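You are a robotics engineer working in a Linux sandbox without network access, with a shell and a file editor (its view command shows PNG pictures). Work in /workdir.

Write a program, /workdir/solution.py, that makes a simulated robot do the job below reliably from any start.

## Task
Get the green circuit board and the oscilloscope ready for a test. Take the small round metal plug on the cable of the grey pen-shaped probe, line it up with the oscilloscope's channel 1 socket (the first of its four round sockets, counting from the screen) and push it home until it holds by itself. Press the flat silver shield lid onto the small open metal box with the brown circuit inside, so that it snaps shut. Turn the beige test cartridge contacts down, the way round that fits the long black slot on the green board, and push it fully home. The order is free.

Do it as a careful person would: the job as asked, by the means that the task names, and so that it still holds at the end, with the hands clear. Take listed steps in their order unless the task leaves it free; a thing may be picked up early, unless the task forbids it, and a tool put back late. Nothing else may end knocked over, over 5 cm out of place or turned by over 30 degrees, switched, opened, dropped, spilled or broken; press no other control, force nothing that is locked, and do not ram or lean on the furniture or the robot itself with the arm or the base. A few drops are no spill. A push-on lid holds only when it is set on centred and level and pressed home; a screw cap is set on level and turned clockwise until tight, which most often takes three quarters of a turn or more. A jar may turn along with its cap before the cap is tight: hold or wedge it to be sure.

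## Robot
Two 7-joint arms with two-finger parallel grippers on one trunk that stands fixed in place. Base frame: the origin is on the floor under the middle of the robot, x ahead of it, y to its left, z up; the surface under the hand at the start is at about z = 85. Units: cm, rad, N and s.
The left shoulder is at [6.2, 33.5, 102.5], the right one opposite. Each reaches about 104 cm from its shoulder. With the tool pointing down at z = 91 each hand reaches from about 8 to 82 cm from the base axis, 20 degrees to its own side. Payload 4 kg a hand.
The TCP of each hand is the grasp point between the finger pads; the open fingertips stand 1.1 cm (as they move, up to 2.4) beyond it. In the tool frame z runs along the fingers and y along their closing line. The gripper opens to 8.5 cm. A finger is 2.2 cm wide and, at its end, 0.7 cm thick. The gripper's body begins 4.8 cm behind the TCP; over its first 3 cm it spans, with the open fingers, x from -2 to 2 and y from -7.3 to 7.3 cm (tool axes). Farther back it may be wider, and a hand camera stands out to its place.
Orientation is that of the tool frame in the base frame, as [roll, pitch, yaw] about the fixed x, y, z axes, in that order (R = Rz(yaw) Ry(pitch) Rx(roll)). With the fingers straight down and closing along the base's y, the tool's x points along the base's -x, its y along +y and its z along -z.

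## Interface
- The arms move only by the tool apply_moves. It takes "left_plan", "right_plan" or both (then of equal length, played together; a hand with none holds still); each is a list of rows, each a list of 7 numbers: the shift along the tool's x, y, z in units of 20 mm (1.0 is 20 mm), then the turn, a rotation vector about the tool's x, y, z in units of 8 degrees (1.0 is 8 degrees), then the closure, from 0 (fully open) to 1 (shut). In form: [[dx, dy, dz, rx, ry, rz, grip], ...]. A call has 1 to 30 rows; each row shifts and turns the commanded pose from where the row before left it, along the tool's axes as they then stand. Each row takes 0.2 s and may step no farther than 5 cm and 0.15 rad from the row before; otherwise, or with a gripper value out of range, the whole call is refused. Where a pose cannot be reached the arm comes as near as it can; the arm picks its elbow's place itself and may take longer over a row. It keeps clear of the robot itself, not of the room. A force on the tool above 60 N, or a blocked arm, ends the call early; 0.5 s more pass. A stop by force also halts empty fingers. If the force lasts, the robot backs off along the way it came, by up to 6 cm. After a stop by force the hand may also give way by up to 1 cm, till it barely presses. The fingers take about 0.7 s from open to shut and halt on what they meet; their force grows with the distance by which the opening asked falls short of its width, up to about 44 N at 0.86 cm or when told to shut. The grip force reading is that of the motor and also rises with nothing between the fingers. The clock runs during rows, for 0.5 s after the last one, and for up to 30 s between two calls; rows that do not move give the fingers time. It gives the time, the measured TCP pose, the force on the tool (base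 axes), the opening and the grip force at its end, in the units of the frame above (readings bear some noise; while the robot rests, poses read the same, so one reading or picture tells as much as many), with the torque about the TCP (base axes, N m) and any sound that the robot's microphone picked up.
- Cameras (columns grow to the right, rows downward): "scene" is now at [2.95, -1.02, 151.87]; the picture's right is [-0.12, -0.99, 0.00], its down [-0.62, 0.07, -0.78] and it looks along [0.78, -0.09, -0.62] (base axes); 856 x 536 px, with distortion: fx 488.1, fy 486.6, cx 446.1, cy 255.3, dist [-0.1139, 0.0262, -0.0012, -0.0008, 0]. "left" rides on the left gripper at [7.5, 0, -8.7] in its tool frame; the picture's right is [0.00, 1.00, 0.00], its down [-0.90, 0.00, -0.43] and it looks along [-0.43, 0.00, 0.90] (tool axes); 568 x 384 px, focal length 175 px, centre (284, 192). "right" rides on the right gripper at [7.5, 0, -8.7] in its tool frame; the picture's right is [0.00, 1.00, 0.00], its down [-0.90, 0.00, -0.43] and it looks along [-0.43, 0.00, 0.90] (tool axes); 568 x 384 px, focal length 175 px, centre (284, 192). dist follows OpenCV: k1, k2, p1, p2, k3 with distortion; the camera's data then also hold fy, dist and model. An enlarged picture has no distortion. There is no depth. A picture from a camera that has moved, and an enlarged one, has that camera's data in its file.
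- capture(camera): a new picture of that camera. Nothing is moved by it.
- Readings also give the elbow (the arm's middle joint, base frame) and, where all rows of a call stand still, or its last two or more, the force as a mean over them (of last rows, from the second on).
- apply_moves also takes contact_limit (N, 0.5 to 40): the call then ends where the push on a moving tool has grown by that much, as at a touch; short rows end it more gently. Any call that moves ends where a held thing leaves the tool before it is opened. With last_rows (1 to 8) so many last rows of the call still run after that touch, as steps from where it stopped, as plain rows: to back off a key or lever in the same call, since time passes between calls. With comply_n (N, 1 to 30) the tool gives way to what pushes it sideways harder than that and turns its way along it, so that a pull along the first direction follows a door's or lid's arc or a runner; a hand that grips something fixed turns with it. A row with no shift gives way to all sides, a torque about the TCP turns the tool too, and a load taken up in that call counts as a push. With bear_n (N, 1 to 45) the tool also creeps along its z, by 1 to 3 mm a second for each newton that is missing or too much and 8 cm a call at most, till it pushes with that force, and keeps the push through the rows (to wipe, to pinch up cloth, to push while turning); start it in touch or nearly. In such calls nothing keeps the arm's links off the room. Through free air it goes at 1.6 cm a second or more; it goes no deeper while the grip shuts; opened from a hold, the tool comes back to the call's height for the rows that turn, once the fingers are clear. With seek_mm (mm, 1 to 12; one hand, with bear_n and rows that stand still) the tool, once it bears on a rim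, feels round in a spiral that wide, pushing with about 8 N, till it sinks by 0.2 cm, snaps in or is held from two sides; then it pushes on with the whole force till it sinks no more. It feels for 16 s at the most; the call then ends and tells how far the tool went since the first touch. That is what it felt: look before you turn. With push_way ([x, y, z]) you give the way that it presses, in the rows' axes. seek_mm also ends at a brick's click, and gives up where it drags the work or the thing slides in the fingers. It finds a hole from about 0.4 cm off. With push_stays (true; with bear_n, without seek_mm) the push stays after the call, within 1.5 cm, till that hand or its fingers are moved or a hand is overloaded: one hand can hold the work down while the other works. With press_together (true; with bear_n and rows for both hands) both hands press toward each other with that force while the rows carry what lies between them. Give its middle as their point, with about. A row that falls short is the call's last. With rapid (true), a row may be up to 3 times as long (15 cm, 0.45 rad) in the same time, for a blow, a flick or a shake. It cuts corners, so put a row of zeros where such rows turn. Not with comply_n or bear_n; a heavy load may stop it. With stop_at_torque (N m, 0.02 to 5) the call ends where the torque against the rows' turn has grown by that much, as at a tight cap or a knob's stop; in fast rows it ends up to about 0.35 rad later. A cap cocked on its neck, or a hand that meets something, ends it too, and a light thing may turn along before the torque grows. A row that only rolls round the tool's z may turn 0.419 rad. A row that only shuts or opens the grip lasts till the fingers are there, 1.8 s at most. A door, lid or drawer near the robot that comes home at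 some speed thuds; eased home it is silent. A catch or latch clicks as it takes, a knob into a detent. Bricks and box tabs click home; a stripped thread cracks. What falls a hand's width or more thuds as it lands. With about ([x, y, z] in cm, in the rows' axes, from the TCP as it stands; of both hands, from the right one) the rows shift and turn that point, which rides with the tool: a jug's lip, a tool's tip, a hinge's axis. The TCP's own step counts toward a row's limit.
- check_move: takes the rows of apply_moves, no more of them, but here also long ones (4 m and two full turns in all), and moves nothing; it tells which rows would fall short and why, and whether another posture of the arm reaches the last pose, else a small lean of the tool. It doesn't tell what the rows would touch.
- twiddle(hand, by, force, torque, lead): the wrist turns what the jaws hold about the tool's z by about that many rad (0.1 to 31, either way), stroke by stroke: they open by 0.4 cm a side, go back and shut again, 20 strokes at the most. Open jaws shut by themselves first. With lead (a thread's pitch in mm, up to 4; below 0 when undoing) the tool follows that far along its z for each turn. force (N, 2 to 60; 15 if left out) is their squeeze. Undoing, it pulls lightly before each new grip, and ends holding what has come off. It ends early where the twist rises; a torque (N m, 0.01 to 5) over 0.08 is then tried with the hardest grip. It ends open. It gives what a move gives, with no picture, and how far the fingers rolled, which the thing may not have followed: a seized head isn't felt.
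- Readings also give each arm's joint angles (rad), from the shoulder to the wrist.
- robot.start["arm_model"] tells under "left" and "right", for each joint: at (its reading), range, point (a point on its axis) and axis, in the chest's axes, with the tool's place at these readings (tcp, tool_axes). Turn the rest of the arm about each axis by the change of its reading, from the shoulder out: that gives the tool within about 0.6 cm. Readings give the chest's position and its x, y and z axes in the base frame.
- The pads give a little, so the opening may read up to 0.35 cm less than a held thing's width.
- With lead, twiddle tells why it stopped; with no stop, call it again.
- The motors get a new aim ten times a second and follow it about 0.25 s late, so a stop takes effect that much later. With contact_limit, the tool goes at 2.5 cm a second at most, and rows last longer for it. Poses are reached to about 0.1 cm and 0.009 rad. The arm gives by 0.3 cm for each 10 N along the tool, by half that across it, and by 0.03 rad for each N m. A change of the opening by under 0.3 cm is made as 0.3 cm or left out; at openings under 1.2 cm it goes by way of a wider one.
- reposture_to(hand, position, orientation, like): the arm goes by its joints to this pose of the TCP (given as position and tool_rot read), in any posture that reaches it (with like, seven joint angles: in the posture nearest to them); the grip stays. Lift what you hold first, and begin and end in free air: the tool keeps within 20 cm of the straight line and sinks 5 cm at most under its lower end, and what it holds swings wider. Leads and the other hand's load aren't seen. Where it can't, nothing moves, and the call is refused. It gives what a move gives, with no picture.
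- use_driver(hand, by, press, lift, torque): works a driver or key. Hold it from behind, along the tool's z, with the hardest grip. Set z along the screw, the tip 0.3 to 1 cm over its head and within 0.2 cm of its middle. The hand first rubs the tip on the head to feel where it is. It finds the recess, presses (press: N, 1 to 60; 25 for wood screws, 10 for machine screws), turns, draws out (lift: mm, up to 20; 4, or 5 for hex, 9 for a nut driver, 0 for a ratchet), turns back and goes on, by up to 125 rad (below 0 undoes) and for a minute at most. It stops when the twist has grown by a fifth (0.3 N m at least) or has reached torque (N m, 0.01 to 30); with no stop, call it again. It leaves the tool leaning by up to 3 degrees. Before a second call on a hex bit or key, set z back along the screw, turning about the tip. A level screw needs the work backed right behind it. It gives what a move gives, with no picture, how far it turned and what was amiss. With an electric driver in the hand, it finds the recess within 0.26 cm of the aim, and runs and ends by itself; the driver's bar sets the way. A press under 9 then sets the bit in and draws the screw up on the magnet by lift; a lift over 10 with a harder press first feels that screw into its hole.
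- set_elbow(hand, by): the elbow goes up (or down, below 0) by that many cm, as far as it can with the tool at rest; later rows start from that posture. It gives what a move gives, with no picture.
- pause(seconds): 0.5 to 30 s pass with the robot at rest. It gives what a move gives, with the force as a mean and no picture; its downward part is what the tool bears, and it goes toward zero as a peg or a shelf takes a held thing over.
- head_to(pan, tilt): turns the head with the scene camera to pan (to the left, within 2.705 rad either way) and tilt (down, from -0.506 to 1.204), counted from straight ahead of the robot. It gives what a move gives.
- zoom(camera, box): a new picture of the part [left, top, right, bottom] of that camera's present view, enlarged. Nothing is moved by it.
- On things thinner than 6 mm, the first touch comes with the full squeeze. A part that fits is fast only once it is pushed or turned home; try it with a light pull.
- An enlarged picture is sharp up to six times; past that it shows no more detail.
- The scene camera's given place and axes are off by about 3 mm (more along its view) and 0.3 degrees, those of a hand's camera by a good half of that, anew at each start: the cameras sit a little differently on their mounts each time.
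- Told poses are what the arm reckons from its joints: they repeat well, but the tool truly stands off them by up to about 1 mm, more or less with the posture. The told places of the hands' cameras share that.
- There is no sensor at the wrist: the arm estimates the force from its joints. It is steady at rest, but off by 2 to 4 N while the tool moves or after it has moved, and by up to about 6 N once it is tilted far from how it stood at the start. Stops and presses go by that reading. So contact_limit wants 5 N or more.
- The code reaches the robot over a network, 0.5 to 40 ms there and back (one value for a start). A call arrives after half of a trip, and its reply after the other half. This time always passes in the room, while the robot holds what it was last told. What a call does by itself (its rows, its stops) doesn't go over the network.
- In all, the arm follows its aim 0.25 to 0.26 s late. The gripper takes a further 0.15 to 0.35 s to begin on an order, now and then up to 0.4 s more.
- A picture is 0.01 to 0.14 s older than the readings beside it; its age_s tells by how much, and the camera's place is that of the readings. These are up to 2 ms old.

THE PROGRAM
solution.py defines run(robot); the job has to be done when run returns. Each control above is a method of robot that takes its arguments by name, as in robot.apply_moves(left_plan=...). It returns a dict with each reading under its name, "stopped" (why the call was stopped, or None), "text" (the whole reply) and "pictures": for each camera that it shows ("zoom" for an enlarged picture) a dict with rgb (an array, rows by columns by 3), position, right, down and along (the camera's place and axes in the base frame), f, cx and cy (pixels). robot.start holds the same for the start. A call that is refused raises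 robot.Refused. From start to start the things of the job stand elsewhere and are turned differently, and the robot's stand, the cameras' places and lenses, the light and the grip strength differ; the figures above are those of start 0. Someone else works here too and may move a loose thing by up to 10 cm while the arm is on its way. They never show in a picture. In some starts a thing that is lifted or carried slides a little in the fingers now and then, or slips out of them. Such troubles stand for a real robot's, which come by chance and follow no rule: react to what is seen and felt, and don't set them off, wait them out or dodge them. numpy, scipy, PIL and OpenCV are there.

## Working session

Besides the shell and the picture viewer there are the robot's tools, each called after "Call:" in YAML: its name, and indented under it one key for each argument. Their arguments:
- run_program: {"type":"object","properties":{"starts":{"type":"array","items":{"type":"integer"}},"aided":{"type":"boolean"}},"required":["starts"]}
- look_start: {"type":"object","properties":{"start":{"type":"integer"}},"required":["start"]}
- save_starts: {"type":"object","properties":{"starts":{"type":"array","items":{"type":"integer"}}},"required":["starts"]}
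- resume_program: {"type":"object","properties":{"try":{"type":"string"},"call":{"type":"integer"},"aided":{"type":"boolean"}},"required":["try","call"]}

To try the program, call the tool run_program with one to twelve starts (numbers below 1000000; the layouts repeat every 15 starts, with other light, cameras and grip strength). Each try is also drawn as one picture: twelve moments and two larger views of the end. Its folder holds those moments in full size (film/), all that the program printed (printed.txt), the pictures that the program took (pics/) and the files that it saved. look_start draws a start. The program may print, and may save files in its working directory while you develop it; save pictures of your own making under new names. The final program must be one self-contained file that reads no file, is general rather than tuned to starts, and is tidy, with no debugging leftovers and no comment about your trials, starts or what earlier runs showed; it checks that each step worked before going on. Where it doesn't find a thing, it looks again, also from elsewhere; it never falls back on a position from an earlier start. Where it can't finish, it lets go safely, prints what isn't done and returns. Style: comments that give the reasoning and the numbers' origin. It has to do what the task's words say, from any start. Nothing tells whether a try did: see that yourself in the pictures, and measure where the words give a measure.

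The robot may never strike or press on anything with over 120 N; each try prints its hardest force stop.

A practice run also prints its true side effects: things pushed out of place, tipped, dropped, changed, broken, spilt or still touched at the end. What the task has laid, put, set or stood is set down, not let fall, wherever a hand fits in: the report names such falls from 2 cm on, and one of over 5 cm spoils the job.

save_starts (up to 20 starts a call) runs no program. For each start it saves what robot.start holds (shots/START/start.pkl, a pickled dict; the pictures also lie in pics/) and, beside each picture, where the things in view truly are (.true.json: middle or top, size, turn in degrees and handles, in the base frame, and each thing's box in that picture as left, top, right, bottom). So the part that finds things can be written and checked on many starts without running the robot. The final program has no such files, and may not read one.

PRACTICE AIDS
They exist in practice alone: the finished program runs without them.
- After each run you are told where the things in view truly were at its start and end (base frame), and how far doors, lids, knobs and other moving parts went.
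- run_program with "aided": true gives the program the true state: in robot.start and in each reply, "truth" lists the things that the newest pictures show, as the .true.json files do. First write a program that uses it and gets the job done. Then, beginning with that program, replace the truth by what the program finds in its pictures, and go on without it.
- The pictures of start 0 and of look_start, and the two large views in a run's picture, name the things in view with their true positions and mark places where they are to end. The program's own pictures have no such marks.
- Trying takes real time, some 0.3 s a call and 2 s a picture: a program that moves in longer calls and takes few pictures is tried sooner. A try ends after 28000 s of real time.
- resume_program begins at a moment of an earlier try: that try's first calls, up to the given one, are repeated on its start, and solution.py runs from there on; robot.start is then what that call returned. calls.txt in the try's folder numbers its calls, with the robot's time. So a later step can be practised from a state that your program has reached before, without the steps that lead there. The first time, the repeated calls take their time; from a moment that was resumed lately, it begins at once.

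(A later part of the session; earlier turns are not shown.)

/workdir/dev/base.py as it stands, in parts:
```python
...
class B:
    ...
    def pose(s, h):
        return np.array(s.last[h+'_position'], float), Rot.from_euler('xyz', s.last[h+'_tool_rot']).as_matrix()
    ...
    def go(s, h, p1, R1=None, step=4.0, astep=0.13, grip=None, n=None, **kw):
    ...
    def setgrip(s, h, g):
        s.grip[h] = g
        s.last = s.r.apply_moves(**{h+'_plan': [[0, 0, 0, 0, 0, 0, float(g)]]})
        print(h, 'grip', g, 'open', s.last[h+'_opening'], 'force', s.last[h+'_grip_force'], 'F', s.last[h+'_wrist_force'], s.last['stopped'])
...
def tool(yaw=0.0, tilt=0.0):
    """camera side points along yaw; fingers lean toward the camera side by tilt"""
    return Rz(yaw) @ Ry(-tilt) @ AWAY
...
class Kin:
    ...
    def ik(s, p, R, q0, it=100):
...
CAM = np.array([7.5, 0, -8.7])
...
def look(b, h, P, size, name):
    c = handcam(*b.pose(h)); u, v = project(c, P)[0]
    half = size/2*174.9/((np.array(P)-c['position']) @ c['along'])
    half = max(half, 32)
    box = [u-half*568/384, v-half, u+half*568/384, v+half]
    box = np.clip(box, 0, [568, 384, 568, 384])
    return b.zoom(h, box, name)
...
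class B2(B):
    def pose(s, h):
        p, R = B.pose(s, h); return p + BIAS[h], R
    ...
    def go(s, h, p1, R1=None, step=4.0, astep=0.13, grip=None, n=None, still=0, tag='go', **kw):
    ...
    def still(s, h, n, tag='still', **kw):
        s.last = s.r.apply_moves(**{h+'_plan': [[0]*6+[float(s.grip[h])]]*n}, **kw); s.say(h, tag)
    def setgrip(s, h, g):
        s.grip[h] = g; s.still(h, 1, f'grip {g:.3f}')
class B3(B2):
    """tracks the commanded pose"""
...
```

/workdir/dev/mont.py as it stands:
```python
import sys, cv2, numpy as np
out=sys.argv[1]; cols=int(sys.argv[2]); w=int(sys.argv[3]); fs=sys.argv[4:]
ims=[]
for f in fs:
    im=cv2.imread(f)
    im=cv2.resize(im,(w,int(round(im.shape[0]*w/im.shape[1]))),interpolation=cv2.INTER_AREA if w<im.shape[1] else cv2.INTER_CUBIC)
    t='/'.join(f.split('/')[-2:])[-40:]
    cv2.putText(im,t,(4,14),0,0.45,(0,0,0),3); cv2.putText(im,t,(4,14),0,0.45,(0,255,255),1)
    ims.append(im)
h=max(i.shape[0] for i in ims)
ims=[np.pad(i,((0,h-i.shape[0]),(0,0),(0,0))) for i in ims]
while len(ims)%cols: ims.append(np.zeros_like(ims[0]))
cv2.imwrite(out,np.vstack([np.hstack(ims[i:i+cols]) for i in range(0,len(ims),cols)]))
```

View /workdir/view/m.png

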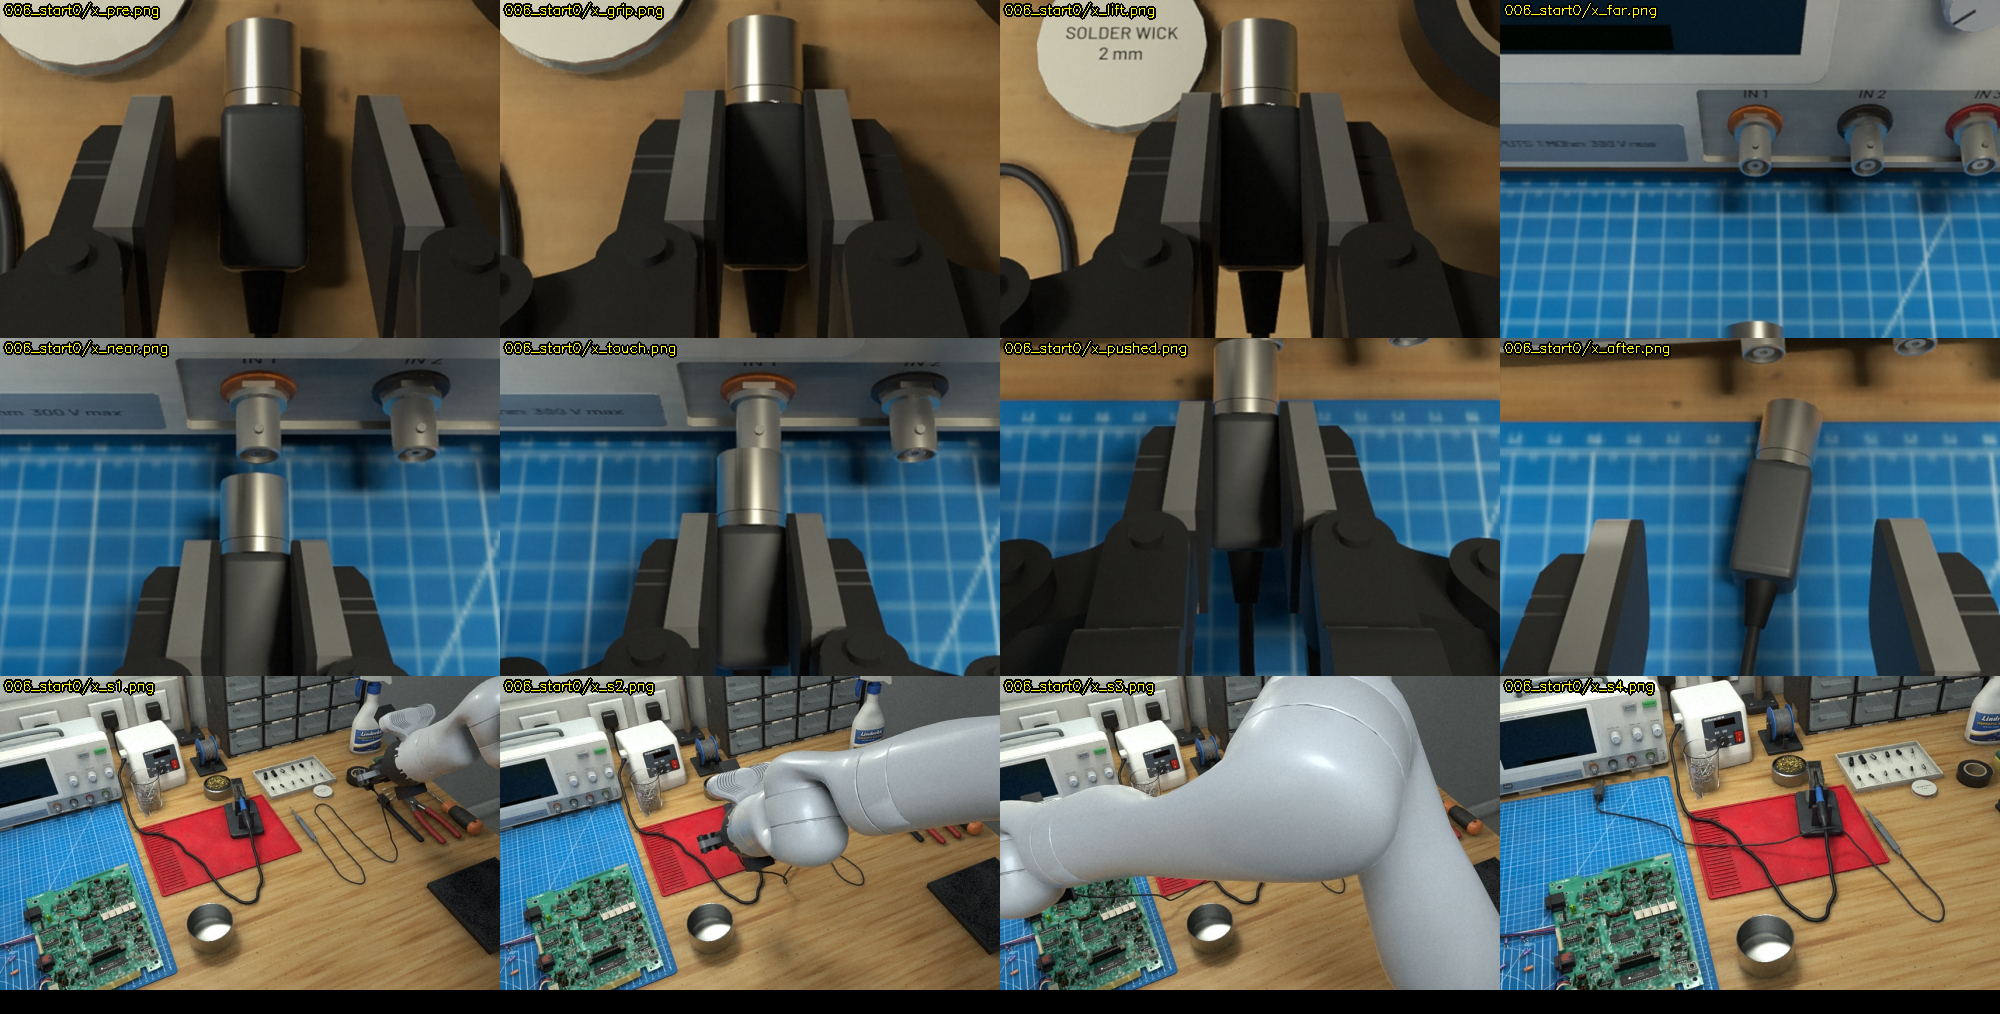

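```bash
cd /workdir; cat runs/006_start0/calls.txt | sed -n '14,26p'; cat > dev/e6.py <<'EOF'
def run(robot):
    b = B3(robot); h = 'right'; b.grip[h] = 1
    print([k for k in robot.start])
    R = tool(0, 45); plug = np.array([70.66, -54.02, 85.75]); p0 = np.array([69.76, -54.058, 87.7])
    sock = np.array([89.95, 5.87, 88.42]); tip = plug+[3, 0, 0]-p0
    b.go(h, sock-tip+[-2, 0, 0], R, step=1, still=1)
    for x in (-1.5, -1.1, -.7, -.3):
        b.cmd[h] = (b.cmd[h][0] + 0.6*(b.pose(h)[0]-b.cmd[h][0]), R)
        b.go(h, sock-tip+[x, 0, 0], R, step=.1)
    look(b, h, sock-[1, 0, 0], 7, 'near')
    for x in np.arange(0, 2.1, .15):
        b.go(h, sock-tip+[x, 0, 0], R, step=.1, tag='x%.2f' % x)
        if b.last['right_wrist_force'][0] < -16: break
        if abs(x-.6) < .01: look(b, h, sock-[1, 0, 0], 7, 'touch')
    look(b, h, sock-[1, 0, 0], 7, 'pushed')
    b.go(h, b.pose(h)[0]-[.25, 0, 0], R, step=.1, still=2, tag='pull')
    b.go(h, b.cmd[h][0]+[.25, 0, 0], R, step=.1, still=2, tag='back')
    b.setgrip(h, 1-3.5/8.53)
    b.go(h, b.cmd[h][0]+[-2, 0, 2], R, step=1, still=2)
    look(b, h, sock-[1, 0, 0], 7, 'after')
EOF
cat dev/base.py dev/e6.py > solution.py
```

```text
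14 25.1 s apply_moves
15 26.1 s head_to
16 26.1 s zoom
17 29.5 s apply_moves
18 30.5 s head_to
19 30.6 s zoom
20 33.7 s apply_moves
21 33.7 s zoom
22 35.9 s apply_moves
23 35.9 s zoom
24 38.6 s apply_moves
25 38.6 s zoom
26 40.5 s apply_moves
```

Call:
resume_program:
  try: "006_start0"
  call: 20

```text
start 0: the program ran to its end; ended at 55 s after 20 calls; force stops 0; side effects: none; picture: runs/007_start0/film.png
truly, at the start (base frame, cm): probe plug middle [71.3, -54.0, 85.7], turned -90.0 degrees; oscilloscope middle [96.7, 7.8, 94.3], turned -90.0 degrees; modulator box middle [64.5, 37.0, 86.4], turned -173.0 degrees; circuit board middle [57.8, 4.2, 86.3], turned -84.0 degrees; scrap tin middle [48.5, -14.0, 87.0], turned -90.0 degrees; reset button middle [48.4, -4.1, 86.7], slid to -0.0 (shut 0.0, open 0.2); board power switch middle [47.0, 10.9, 87.3], slid to 0.0 (shut 0.0, open 0.5)
truly, at the end (base frame, cm): probe plug middle [87.2, 5.5, 86.1], turned -99.0 degrees; oscilloscope middle [96.7, 7.8, 94.3], turned -90.0 degrees; modulator box middle [64.5, 37.0, 86.4], turned -173.0 degrees; circuit board middle [57.8, 4.2, 86.3], turned -84.0 degrees; volts knob middle [90.6, 1.1, 94.0], turned to 0.0 degrees (shut 0.0, open 270.0); timebase knob middle [90.6, -2.7, 94.0], turned to 0.0 degrees (shut 0.0, open 270.0); auto button middle [91.1, -2.3, 99.2], slid to -0.0 (shut 0.0, open 0.2); trigger level knob middle [90.6, -6.2, 94.0], turned to 135.0 degrees (shut 0.0, open 270.0); run stop button middle [91.1, -5.7, 99.2], slid to -0.0 (shut 0.0, open 0.2); oscilloscope power button middle [91.2, 20.6, 88.0], slid to -0.0 (shut 0.0, open 0.2); trace down button middle [91.1, 22.0, 92.4], slid to -0.0 (shut 0.0,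 open 0.2); trace up button middle [91.1, 22.0, 94.4], slid to -0.0 (shut 0.0, open 0.2); peak volts button middle [91.1, 22.0, 96.4], slid to -0.0 (shut 0.0, open 0.2); frequency button middle [91.1, 22.0, 98.4], slid to -0.0 (shut 0.0, open 0.2); clear tip cover middle [83.8, -11.4, 85.8], turned -90.0 degrees; wound wire tangle middle [87.1, -12.9, 90.0], turned -90.0 degrees
truly, parts that move: reset button slides from 0 (shut) to 2 (open) mm: -0 at the start, -0 to -0 on the way, -0 at the end; board power switch slides from 0 (shut) to 5 (open) mm: 0 at the start, 0 to 0 on the way, 0 at the end; volts knob turns from 0 (shut) to 270 (open) degrees: 0 at the start, 0 to 0 on the way, 0 at the end; timebase knob turns from 0 (shut) to 270 (open) degrees: 0 at the start, 0 to 0 on the way, 0 at the end; auto button slides from 0 (shut) to 2 (open) mm: -0 at the start, -0 to -0 on the way, -0 at the end; trigger level knob turns from 0 (shut) to 270 (open) degrees: 135 at the start, 135 to 135 on the way, 135 at the end; run stop button slides from 0 (shut) to 2 (open) mm: -0 at the start, -0 to -0 on the way, -0 at the end; oscilloscope power button slides from 0 (shut) to 2 (open) mm: -0 at the start, -0 to -0 on the way, -0 at the end
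09   5.802 90.37 ] F[-1.2, 1.9, -2.9] T[-0.23, -0.4, -0.22] o1.48 g44.2 time: 35.4
go err [-0.03  0.04 -0.11] [-0.186 -0.022  0.043] r p[84.58   5.792 90.48 ] F[-1.7, 0.2, -1.6] T[-0.04, -0.35, -0.18] o1.48 g43.7 time: 36.9
go err [0.03 0.   0.03] [-0.146 -0.023 -0.031] r p[84.92   5.832 90.34 ] F[-2.0, 0.8, -2.5] T[-0.14, -0.46, -0.13] o1.48 g43.4 time: 38.3
go err [-0.05  0.02 -0.01] [-0.186 -0.022  0.043] r p[85.4    5.812 90.38 ] F[-3.3, 1.3, -2.4] T[-0.14, -0.51, -0.22] o1.48 g44.0 time: 39.8
go err [ 0.05 -0.06  0.04] [-0.186 -0.023 -0.071] r p[85.7    5.892 90.33 ] F[-2.9, 2.0, -2.7] T[-0.31, -0.48, -0.26] o1.48 g43.7 time: 41.1
x0.00 err [ 0.07 -0.03  0.06] [-0.186 -0.023 -0.071] r p[85.98   5.862 90.31 ] F[-2.3, 0.2, -2.1] T[-0.25, -0.43, -0.12] o1.48 g44.0 time: 42.2
x0.15 err [ 0.18 -0.06  0.03] [-0.146 -0.08  -0.031] r p[86.02   5.892 90.34 ] F[-2.9, 0.9, -1.4] T[-0.3, -0.08, -0.17] o1.48 g43.9 time: 43.2
x0.30 err [ 0.32 -0.08  0.02] [-0.146 -0.309  0.027] r p[86.03   5.912 90.35 ] F[-7.3, 0.0, -0.3] T[-0.36, -0.05, -0.26] o1.48 g43.7 time: 44.1
x0.45 err [ 0.47 -0.08  0.01] [-0.066 -0.424  0.165] r p[86.03   5.912 90.36 ] F[-9.1, -0.2, -0.2] T[-0.36, -0.01, -0.32] o1.48 g43.4 time: 45.0
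x0.60 err [ 0.59 -0.09 -0.01] [ 0.024 -0.596  0.138] r p[86.06   5.922 90.38 ] F[-13.6, -1.8, -0.9] T[-0.42, -0.1, -0.34] o1.48 g44.5 time: 45.9
x0.75 err [ 0.73 -0.09 -0.01] [ 0.064 -0.71   0.179] r p[86.07   5.922 90.38 ] F[-15.6, -2.0, -0.4] T[-0.43, -0.08, -0.4] o1.48 g43.5 time: 46.9
x0.90 err [ 0.8  -0.26  0.05] [ 0.016 -0.768  0.131] r p[86.15   6.092 90.32 ] F[-18.5, -2.0, -0.9] T[-0.32, -0.2, -0.21] o1.48 g43.9 time: 47.8
pull err [ 0.   -0.03  0.05] [-0.186  0.092 -0.072] r p[85.9    6.122 90.27 ] F[-2.2, 0.4, -2.4] T[-0.31, -0.35, -0.07] o1.48 g43.6 time: 51.0 | left_mean force: [-0.24, 0.11, 0.09] | right_mean force: [-2.07, 0.61, -2.4]
back err [ 0.05 -0.03  0.1 ] [-0.146 -0.023 -0.031] r p[86.1    6.122 90.22 ] F[-2.8, 0.1, -2.6] T[-0.29, -0.38, -0.01] o1.48 g44.3 time: 52.5 | left_mean force: [-0.24, 0.11, 0.09] | right_mean force: [-2.71, 0.07, -2.27]
grip 0.590 r p[86.12   6.122 90.26 ] F[-2.2, 0.2, -2.2] T[-0.27, -0.42, -0.01] o3.48 g0.1 time: 53.6 | left_mean force: [-0.22, 0.11, 0.07] | right_mean force: [-2.25, 0.21, -2.22]
go err [ 0.   -0.01  0.1 ] [-0.146 -0.023 -0.031] r p[84.15   6.102 92.22 ] F[-1.4, 0.7, -2.9] T[-0.24, -0.42, 0.07] o3.48 g0.0 time: 55.1 | left_mean force: [-0.19, 0.09, 0.05] | right_mean force: [-1.63, 0.98, -2.66]
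```

```bash
cd /workdir; R=$(ls -d runs/* | tail -1); sed -e 's/| left_mean.*| right_mean/| rm/' -e 's/T\[[^]]*\]//' $R/printed.txt | cut -c1-200 ; python3 dev/mont.py view/m.png 4 500 $R/x_{near,touch,pushed,after}.png
```

```text
['stopped', 'text', 'time', 'left_position', 'left_tool_rot', 'left_wrist_force', 'left_mean force', 'left_wrist_torque', 'left_opening', 'left_grip_force', 'left_joint angles', 'left_elbow', 'right_p
go err [-0.04  0.03  0.  ] [-0.186 -0.023 -0.071] r p[84.09   5.802 90.37 ] F[-1.2, 1.9, -2.9]  o1.48 g44.2 time: 35.4
go err [-0.03  0.04 -0.11] [-0.186 -0.022  0.043] r p[84.58   5.792 90.48 ] F[-1.7, 0.2, -1.6]  o1.48 g43.7 time: 36.9
go err [0.03 0.   0.03] [-0.146 -0.023 -0.031] r p[84.92   5.832 90.34 ] F[-2.0, 0.8, -2.5]  o1.48 g43.4 time: 38.3
go err [-0.05  0.02 -0.01] [-0.186 -0.022  0.043] r p[85.4    5.812 90.38 ] F[-3.3, 1.3, -2.4]  o1.48 g44.0 time: 39.8
go err [ 0.05 -0.06  0.04] [-0.186 -0.023 -0.071] r p[85.7    5.892 90.33 ] F[-2.9, 2.0, -2.7]  o1.48 g43.7 time: 41.1
x0.00 err [ 0.07 -0.03  0.06] [-0.186 -0.023 -0.071] r p[85.98   5.862 90.31 ] F[-2.3, 0.2, -2.1]  o1.48 g44.0 time: 42.2
x0.15 err [ 0.18 -0.06  0.03] [-0.146 -0.08  -0.031] r p[86.02   5.892 90.34 ] F[-2.9, 0.9, -1.4]  o1.48 g43.9 time: 43.2
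x0.30 err [ 0.32 -0.08  0.02] [-0.146 -0.309  0.027] r p[86.03   5.912 90.35 ] F[-7.3, 0.0, -0.3]  o1.48 g43.7 time: 44.1
x0.45 err [ 0.47 -0.08  0.01] [-0.066 -0.424  0.165] r p[86.03   5.912 90.36 ] F[-9.1, -0.2, -0.2]  o1.48 g43.4 time: 45.0
x0.60 err [ 0.59 -0.09 -0.01] [ 0.024 -0.596  0.138] r p[86.06   5.922 90.38 ] F[-13.6, -1.8, -0.9]  o1.48 g44.5 time: 45.9
x0.75 err [ 0.73 -0.09 -0.01] [ 0.064 -0.71   0.179] r p[86.07   5.922 90.38 ] F[-15.6, -2.0, -0.4]  o1.48 g43.5 time: 46.9
x0.90 err [ 0.8  -0.26  0.05] [ 0.016 -0.768  0.131] r p[86.15   6.092 90.32 ] F[-18.5, -2.0, -0.9]  o1.48 g43.9 time: 47.8
pull err [ 0.   -0.03  0.05] [-0.186  0.092 -0.072] r p[85.9    6.122 90.27 ] F[-2.2, 0.4, -2.4]  o1.48 g43.6 time: 51.0 | rm force: [-2.07, 0.61, -2.4]
back err [ 0.05 -0.03  0.1 ] [-0.146 -0.023 -0.031] r p[86.1    6.122 90.22 ] F[-2.8, 0.1, -2.6]  o1.48 g44.3 time: 52.5 | rm force: [-2.71, 0.07, -2.27]
grip 0.590 r p[86.12   6.122 90.26 ] F[-2.2, 0.2, -2.2]  o3.48 g0.1 time: 53.6 | rm force: [-2.25, 0.21, -2.22]
go err [ 0.   -0.01  0.1 ] [-0.146 -0.023 -0.031] r p[84.15   6.102 92.22 ] F[-1.4, 0.7, -2.9]  o3.48 g0.0 time: 55.1 | rm force: [-1.63, 0.98, -2.66]
```

View /workdir/view/m.png

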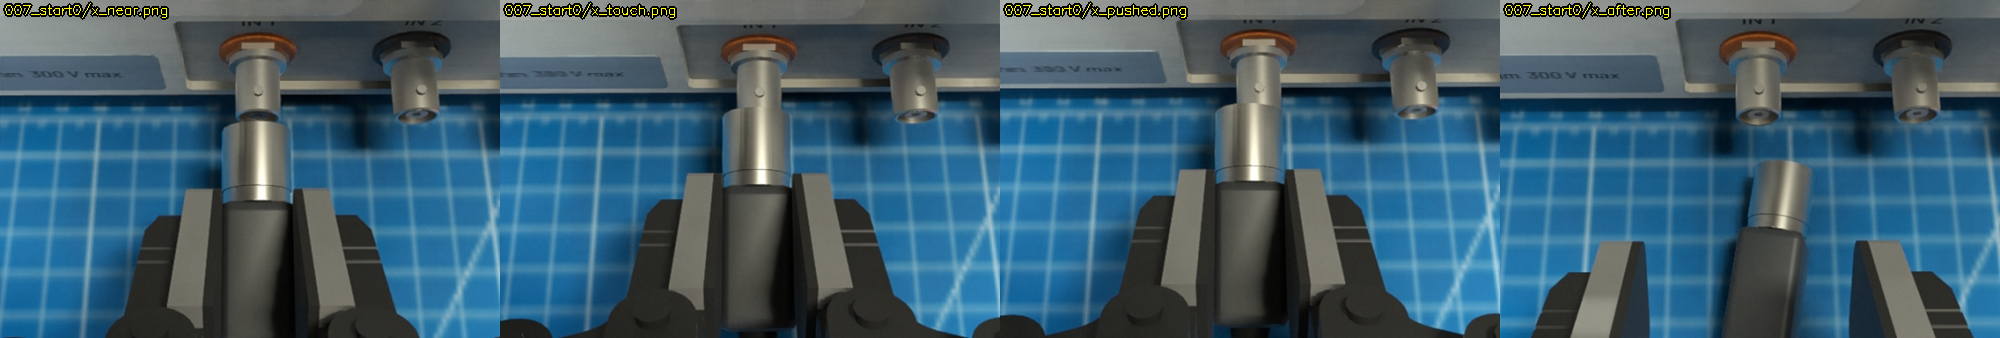

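```bash
cd /workdir; head -1 runs/007_start0/printed.txt | cut -c200-; cat > dev/t.py <<'EOF'
exec(open('dev/base.py').read())
st=pickle.load(open('shots/0/start.pkl','rb')); k=Kin(st,'left')
for p,R in [([82,19,90],tool(120,-40)),([83,20,90],tool(130,-40)),([84,20,90],tool(130,-45))]:
    for q7 in (-2.5,2.5):
        print(p,k.ik(np.array(p,float),R,[0,1,0,1,0,.6,q7]), p+R@CAM)
EOF
python3 dev/t.py
```

```text
position', 'right_tool_rot', 'right_wrist_force', 'right_mean force', 'right_wrist_torque', 'right_opening', 'right_grip_force', 'right_joint angles', 'right_elbow', "right joints allow a turn about the tool's z of", 'chest position', 'chest axes', 'head pan, tilt', 'pictures', 'arm_model']
[82, 19, 90] (array([-0.234,  1.103, -0.549,  0.84 , -0.158,  0.921, -1.967]), np.float64(7.854542415447446e-05)) [76.331 28.819 91.844]
[82, 19, 90] (array([-0.316,  1.616, -2.164,  0.836,  1.631,  1.385,  3.034]), np.float64(0.6977122024493043)) [76.331 28.819 91.844]
[83, 20, 90] (array([-0.223,  1.042, -0.486,  0.958, -0.186,  0.755, -2.102]), np.float64(6.377556713183324e-06)) [75.712 28.685 91.844]
[83, 20, 90] (array([-0.373,  1.587, -2.018,  0.949,  1.623,  1.261,  3.034]), np.float64(0.45372796601595244)) [75.712 28.685 91.844]
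[84, 20, 90] (array([-0.282,  1.077, -0.575,  0.986, -0.209,  0.68 , -2.026]), np.float64(2.5438365606732625e-05)) [76.637 28.775 90.849]
[84, 20, 90] (array([-0.401,  1.631, -2.045,  0.978,  1.623,  1.185,  3.034]), np.float64(0.4808052220924778)) [76.637 28.775 90.849]
```

```bash
cd /workdir; cat > dev/e7.py <<'EOF'
def run(robot):
    b = B3(robot); h = 'right'; b.grip[h] = 1
    R = tool(0, 45); plug = np.array([70.66, -54.02, 85.75]); p0 = np.array([69.76, -54.058, 87.7])
    sock = np.array([89.95, 5.87, 88.42]); tip = plug+[3, 0, 0]-p0
    b.go('left', [55, 35, 110], tool(-90, 0)); b.go('left', [60, 35, 105], tool(0, 0)); b.go('left', [72, 28, 100], tool(120, -30))
    b.go('left', [84, 20, 90.5], tool(120, -40), still=1)
    b.go(h, sock-tip+[-2, 0, 0], R, step=1, still=1)
    for x in (-1.2, -.7):
        b.cmd[h] = (b.cmd[h][0] + 0.6*(b.pose(h)[0]-b.cmd[h][0]), R)
        b.go(h, sock-tip+[x, 0, 0], R, step=.1)
    look(b, h, sock-[1, 0, 0], 7, 'near'); look(b, 'left', sock-[1, 0, 0], 7, 'side')
    b.go(h, sock-tip+[.5, 0, 0], R, step=.1, contact_limit=5)
    look(b, h, sock-[1, 0, 0], 7, 'touch'); look(b, 'left', sock-[1, 0, 0], 7, 'side2')
    b.still(h, 2, 'seek', bear_n=12, seek_mm=3, push_way=[float(v) for v in R.T @ [1, 0, 0]])
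    print(b.last['text'][-400:])
    look(b, h, sock-[1, 0, 0], 7, 'pushed'); look(b, 'left', sock-[1, 0, 0], 7, 'side3')
    b.cmd[h] = b.pose(h)
    b.still(h, 1)
    b.go(h, b.pose(h)[0]-[.25, 0, 0], R, step=.1, still=2, tag='pull')
EOF
cat dev/base.py dev/e7.py > solution.py
```

```text
(no output)
```

Call:
resume_program:
  try: "006_start0"
  call: 20

```text
start 0: the program ran to its end; ended at 65 s after 17 calls; force stops 0; side effects: probe plug is still touched; picture: runs/008_start0/film.png
truly, at the start (base frame, cm): probe plug middle [71.3, -54.0, 85.7], turned -90.0 degrees; oscilloscope middle [96.7, 7.8, 94.3], turned -90.0 degrees; modulator box middle [64.5, 37.0, 86.4], turned -173.0 degrees; circuit board middle [57.8, 4.2, 86.3], turned -84.0 degrees; scrap tin middle [48.5, -14.0, 87.0], turned -90.0 degrees; reset button middle [48.4, -4.1, 86.7], slid to -0.0 (shut 0.0, open 0.2); board power switch middle [47.0, 10.9, 87.3], slid to 0.0 (shut 0.0, open 0.5)
truly, at the end (base frame, cm): probe plug middle [88.3, 5.8, 88.3], turned -90.0 degrees; oscilloscope middle [96.8, 7.8, 94.3], turned -90.0 degrees; modulator box middle [64.5, 37.0, 86.4], turned -173.0 degrees; circuit board middle [57.8, 4.2, 86.3], turned -84.0 degrees; volts knob middle [90.7, 1.0, 94.0], turned to 0.0 degrees (shut 0.0, open 270.0); trace down button middle [91.1, 21.9, 92.4], slid to -0.0 (shut 0.0, open 0.2); oscilloscope power button middle [91.2, 20.6, 88.0], slid to -0.0 (shut 0.0, open 0.2); trace up button middle [91.1, 21.9, 94.4], slid to -0.0 (shut 0.0, open 0.2); peak volts button middle [91.1, 21.9, 96.4], slid to -0.0 (shut 0.0, open 0.2); timebase knob middle [90.7, -2.8, 94.0], turned to 0.0 degrees (shut 0.0, open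 270.0); frequency button middle [91.1, 21.9, 98.4], slid to -0.0 (shut 0.0, open 0.2); auto button middle [91.3, -2.4, 99.2], slid to -0.0 (shut 0.0, open 0.2); trigger level knob middle [90.7, -6.3, 94.0], turned to 135.0 degrees (shut 0.0, open 270.0); run stop button middle [91.3, -5.8, 99.2], slid to -0.0 (shut 0.0, open 0.2); grid mat middle [68.0, 24.5, 85.1], turned -90.0 degrees; clear tip cover middle [83.8, -11.4, 85.8], turned -90.0 degrees
truly, parts that move: reset button slides from 0 (shut) to 2 (open) mm: -0 at the start, -0 to -0 on the way, -0 at the end; board power switch slides from 0 (shut) to 5 (open) mm: 0 at the start, 0 to 0 on the way, 0 at the end; volts knob turns from 0 (shut) to 270 (open) degrees: 0 at the start, 0 to 0 on the way, 0 at the end; timebase knob turns from 0 (shut) to 270 (open) degrees: 0 at the start, 0 to 0 on the way, 0 at the end; auto button slides from 0 (shut) to 2 (open) mm: -0 at the start, -0 to -0 on the way, -0 at the end; trigger level knob turns from 0 (shut) to 270 (open) degrees: 135 at the start, 135 to 135 on the way, 135 at the end; run stop button slides from 0 (shut) to 2 (open) mm: -0 at the start, -0 to -0 on the way, -0 at the end; oscilloscope power button slides from 0 (shut) to 2 (open) mm: -0 at the start, -0 to -0 on the way, -0 at the end
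 -0.04] o8.53 g0.0 time: 36.8
go err [-0.024 -0.054 -0.16 ] [ 0.023  0.115 -0.115] l p[ 60.024  35.054 105.16 ] F[-0.8, 1.0, 1.2] T[-0.19, -0.26, -0.11] o8.53 g0.1 time: 39.9
go err [-0.054 -0.004 -0.22 ] [ 0.03   0.109 -0.023] l p[ 72.054  28.004 100.22 ] F[-1.1, 0.3, 1.0] T[-0.19, -0.07, 0.01] o8.53 g0.0 time: 44.0
go err [-0.004 -0.054 -0.07 ] [ 0.201  0.096 -0.192] l p[84.004 20.054 90.57 ] F[-1.8, -0.1, 0.3] T[-0.21, -0.16, -0.01] o8.53 g0.0 time: 45.7
go err [-0.02  0.01 -0.07] [-0.226  0.092 -0.112] r p[84.07   5.822 90.44 ] F[-2.7, 0.2, -3.9] T[-0.16, -0.68, -0.05] o1.48 g43.4 time: 47.4
go err [ 0.03  0.03 -0.05] [-0.226  0.092 -0.112] r p[84.82   5.802 90.42 ] F[-2.4, 0.0, -1.7] T[-0.06, -0.5, 0.03] o1.48 g43.6 time: 49.5
go err [0.02 0.05 0.02] [-0.226  0.092 -0.112] r p[85.33   5.782 90.35 ] F[-2.2, 1.5, -2.3] T[-0.22, -0.42, -0.09] o1.48 g44.3 time: 51.2
go err [ 0.51 -0.04  0.  ] [-0.147 -0.309  0.084] r p[86.04   5.872 90.37 ] F[-2.1, 1.0, -2.3] T[-0.17, -0.52, -0.15] o1.48 g43.8 time: 54.0 | stopped in row 11 (right hand): the force on the tool changed by as much as was asked; the commanded pose now lies on the row's line, as far along as the tool got
seek r p[86.91   5.852 90.55 ] F[2.1, 0.7, -5.9] T[-0.15, -0.34, -0.08] o1.48 g43.9 time: 63.1 | left_mean force: [-1.07, -0.02, -0.48] | right_mean force: [-9.87, -0.39, -2.64] | right hand out of reach, approached as far as the arm can: row 2 (row 2: joint 4 at its end (1 is at the shoulder); short by 0.0 cm and 0.0 rad) | the right tool went since the first touch: [0.84, -0.06, 0.15] | stopped in row 2 (right hand): it sank and bears again, or is held from two sides; the commanded pose is now the measured one
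0 rad)
right joints allow a turn about the tool's z of: [2.269, -3.665]
the right tool went since the first touch: [0.84, -0.06, 0.15]
chest position: [0.03, 0.01, 102.47]
chest axes: [[1.0, 0.0, -0.0002], [0.0, 1.0, 0.0], [0.0002, 0.0, 1.0]]
head pan, tilt: [-0.431, 0.716]
stopped in row 2 (right hand): it sank and bears again, or is held from two sides; the commanded pose is now the measured one
still r p[86.91   5.852 90.55 ] F[2.0, 0.5, -5.9] T[-0.15, -0.34, -0.1] o1.48 g43.8 time: 63.9 | left_mean force: [-1.81, 0.16, 0.83] | right_mean force: [1.89, 0.61, -5.84]
pull err [-0.07  0.05  0.26] [ 0.146 -0.424  0.26 ] r p[86.73   5.802 90.29 ] F[2.7, 2.1, -7.4] T[-0.26, -0.29, -0.16] o1.48 g44.4 time: 65.4 | left_mean force: [-1.39, -0.35, 0.41] | right_mean force: [2.6, 1.99, -7.08]
```

```bash
cd /workdir; R=$(ls -d runs/* | tail -1); python3 dev/mont.py view/m.png 3 568 $R/x_{near,touch,pushed,side,side2,side3}.png
```

```text
(no output)
```

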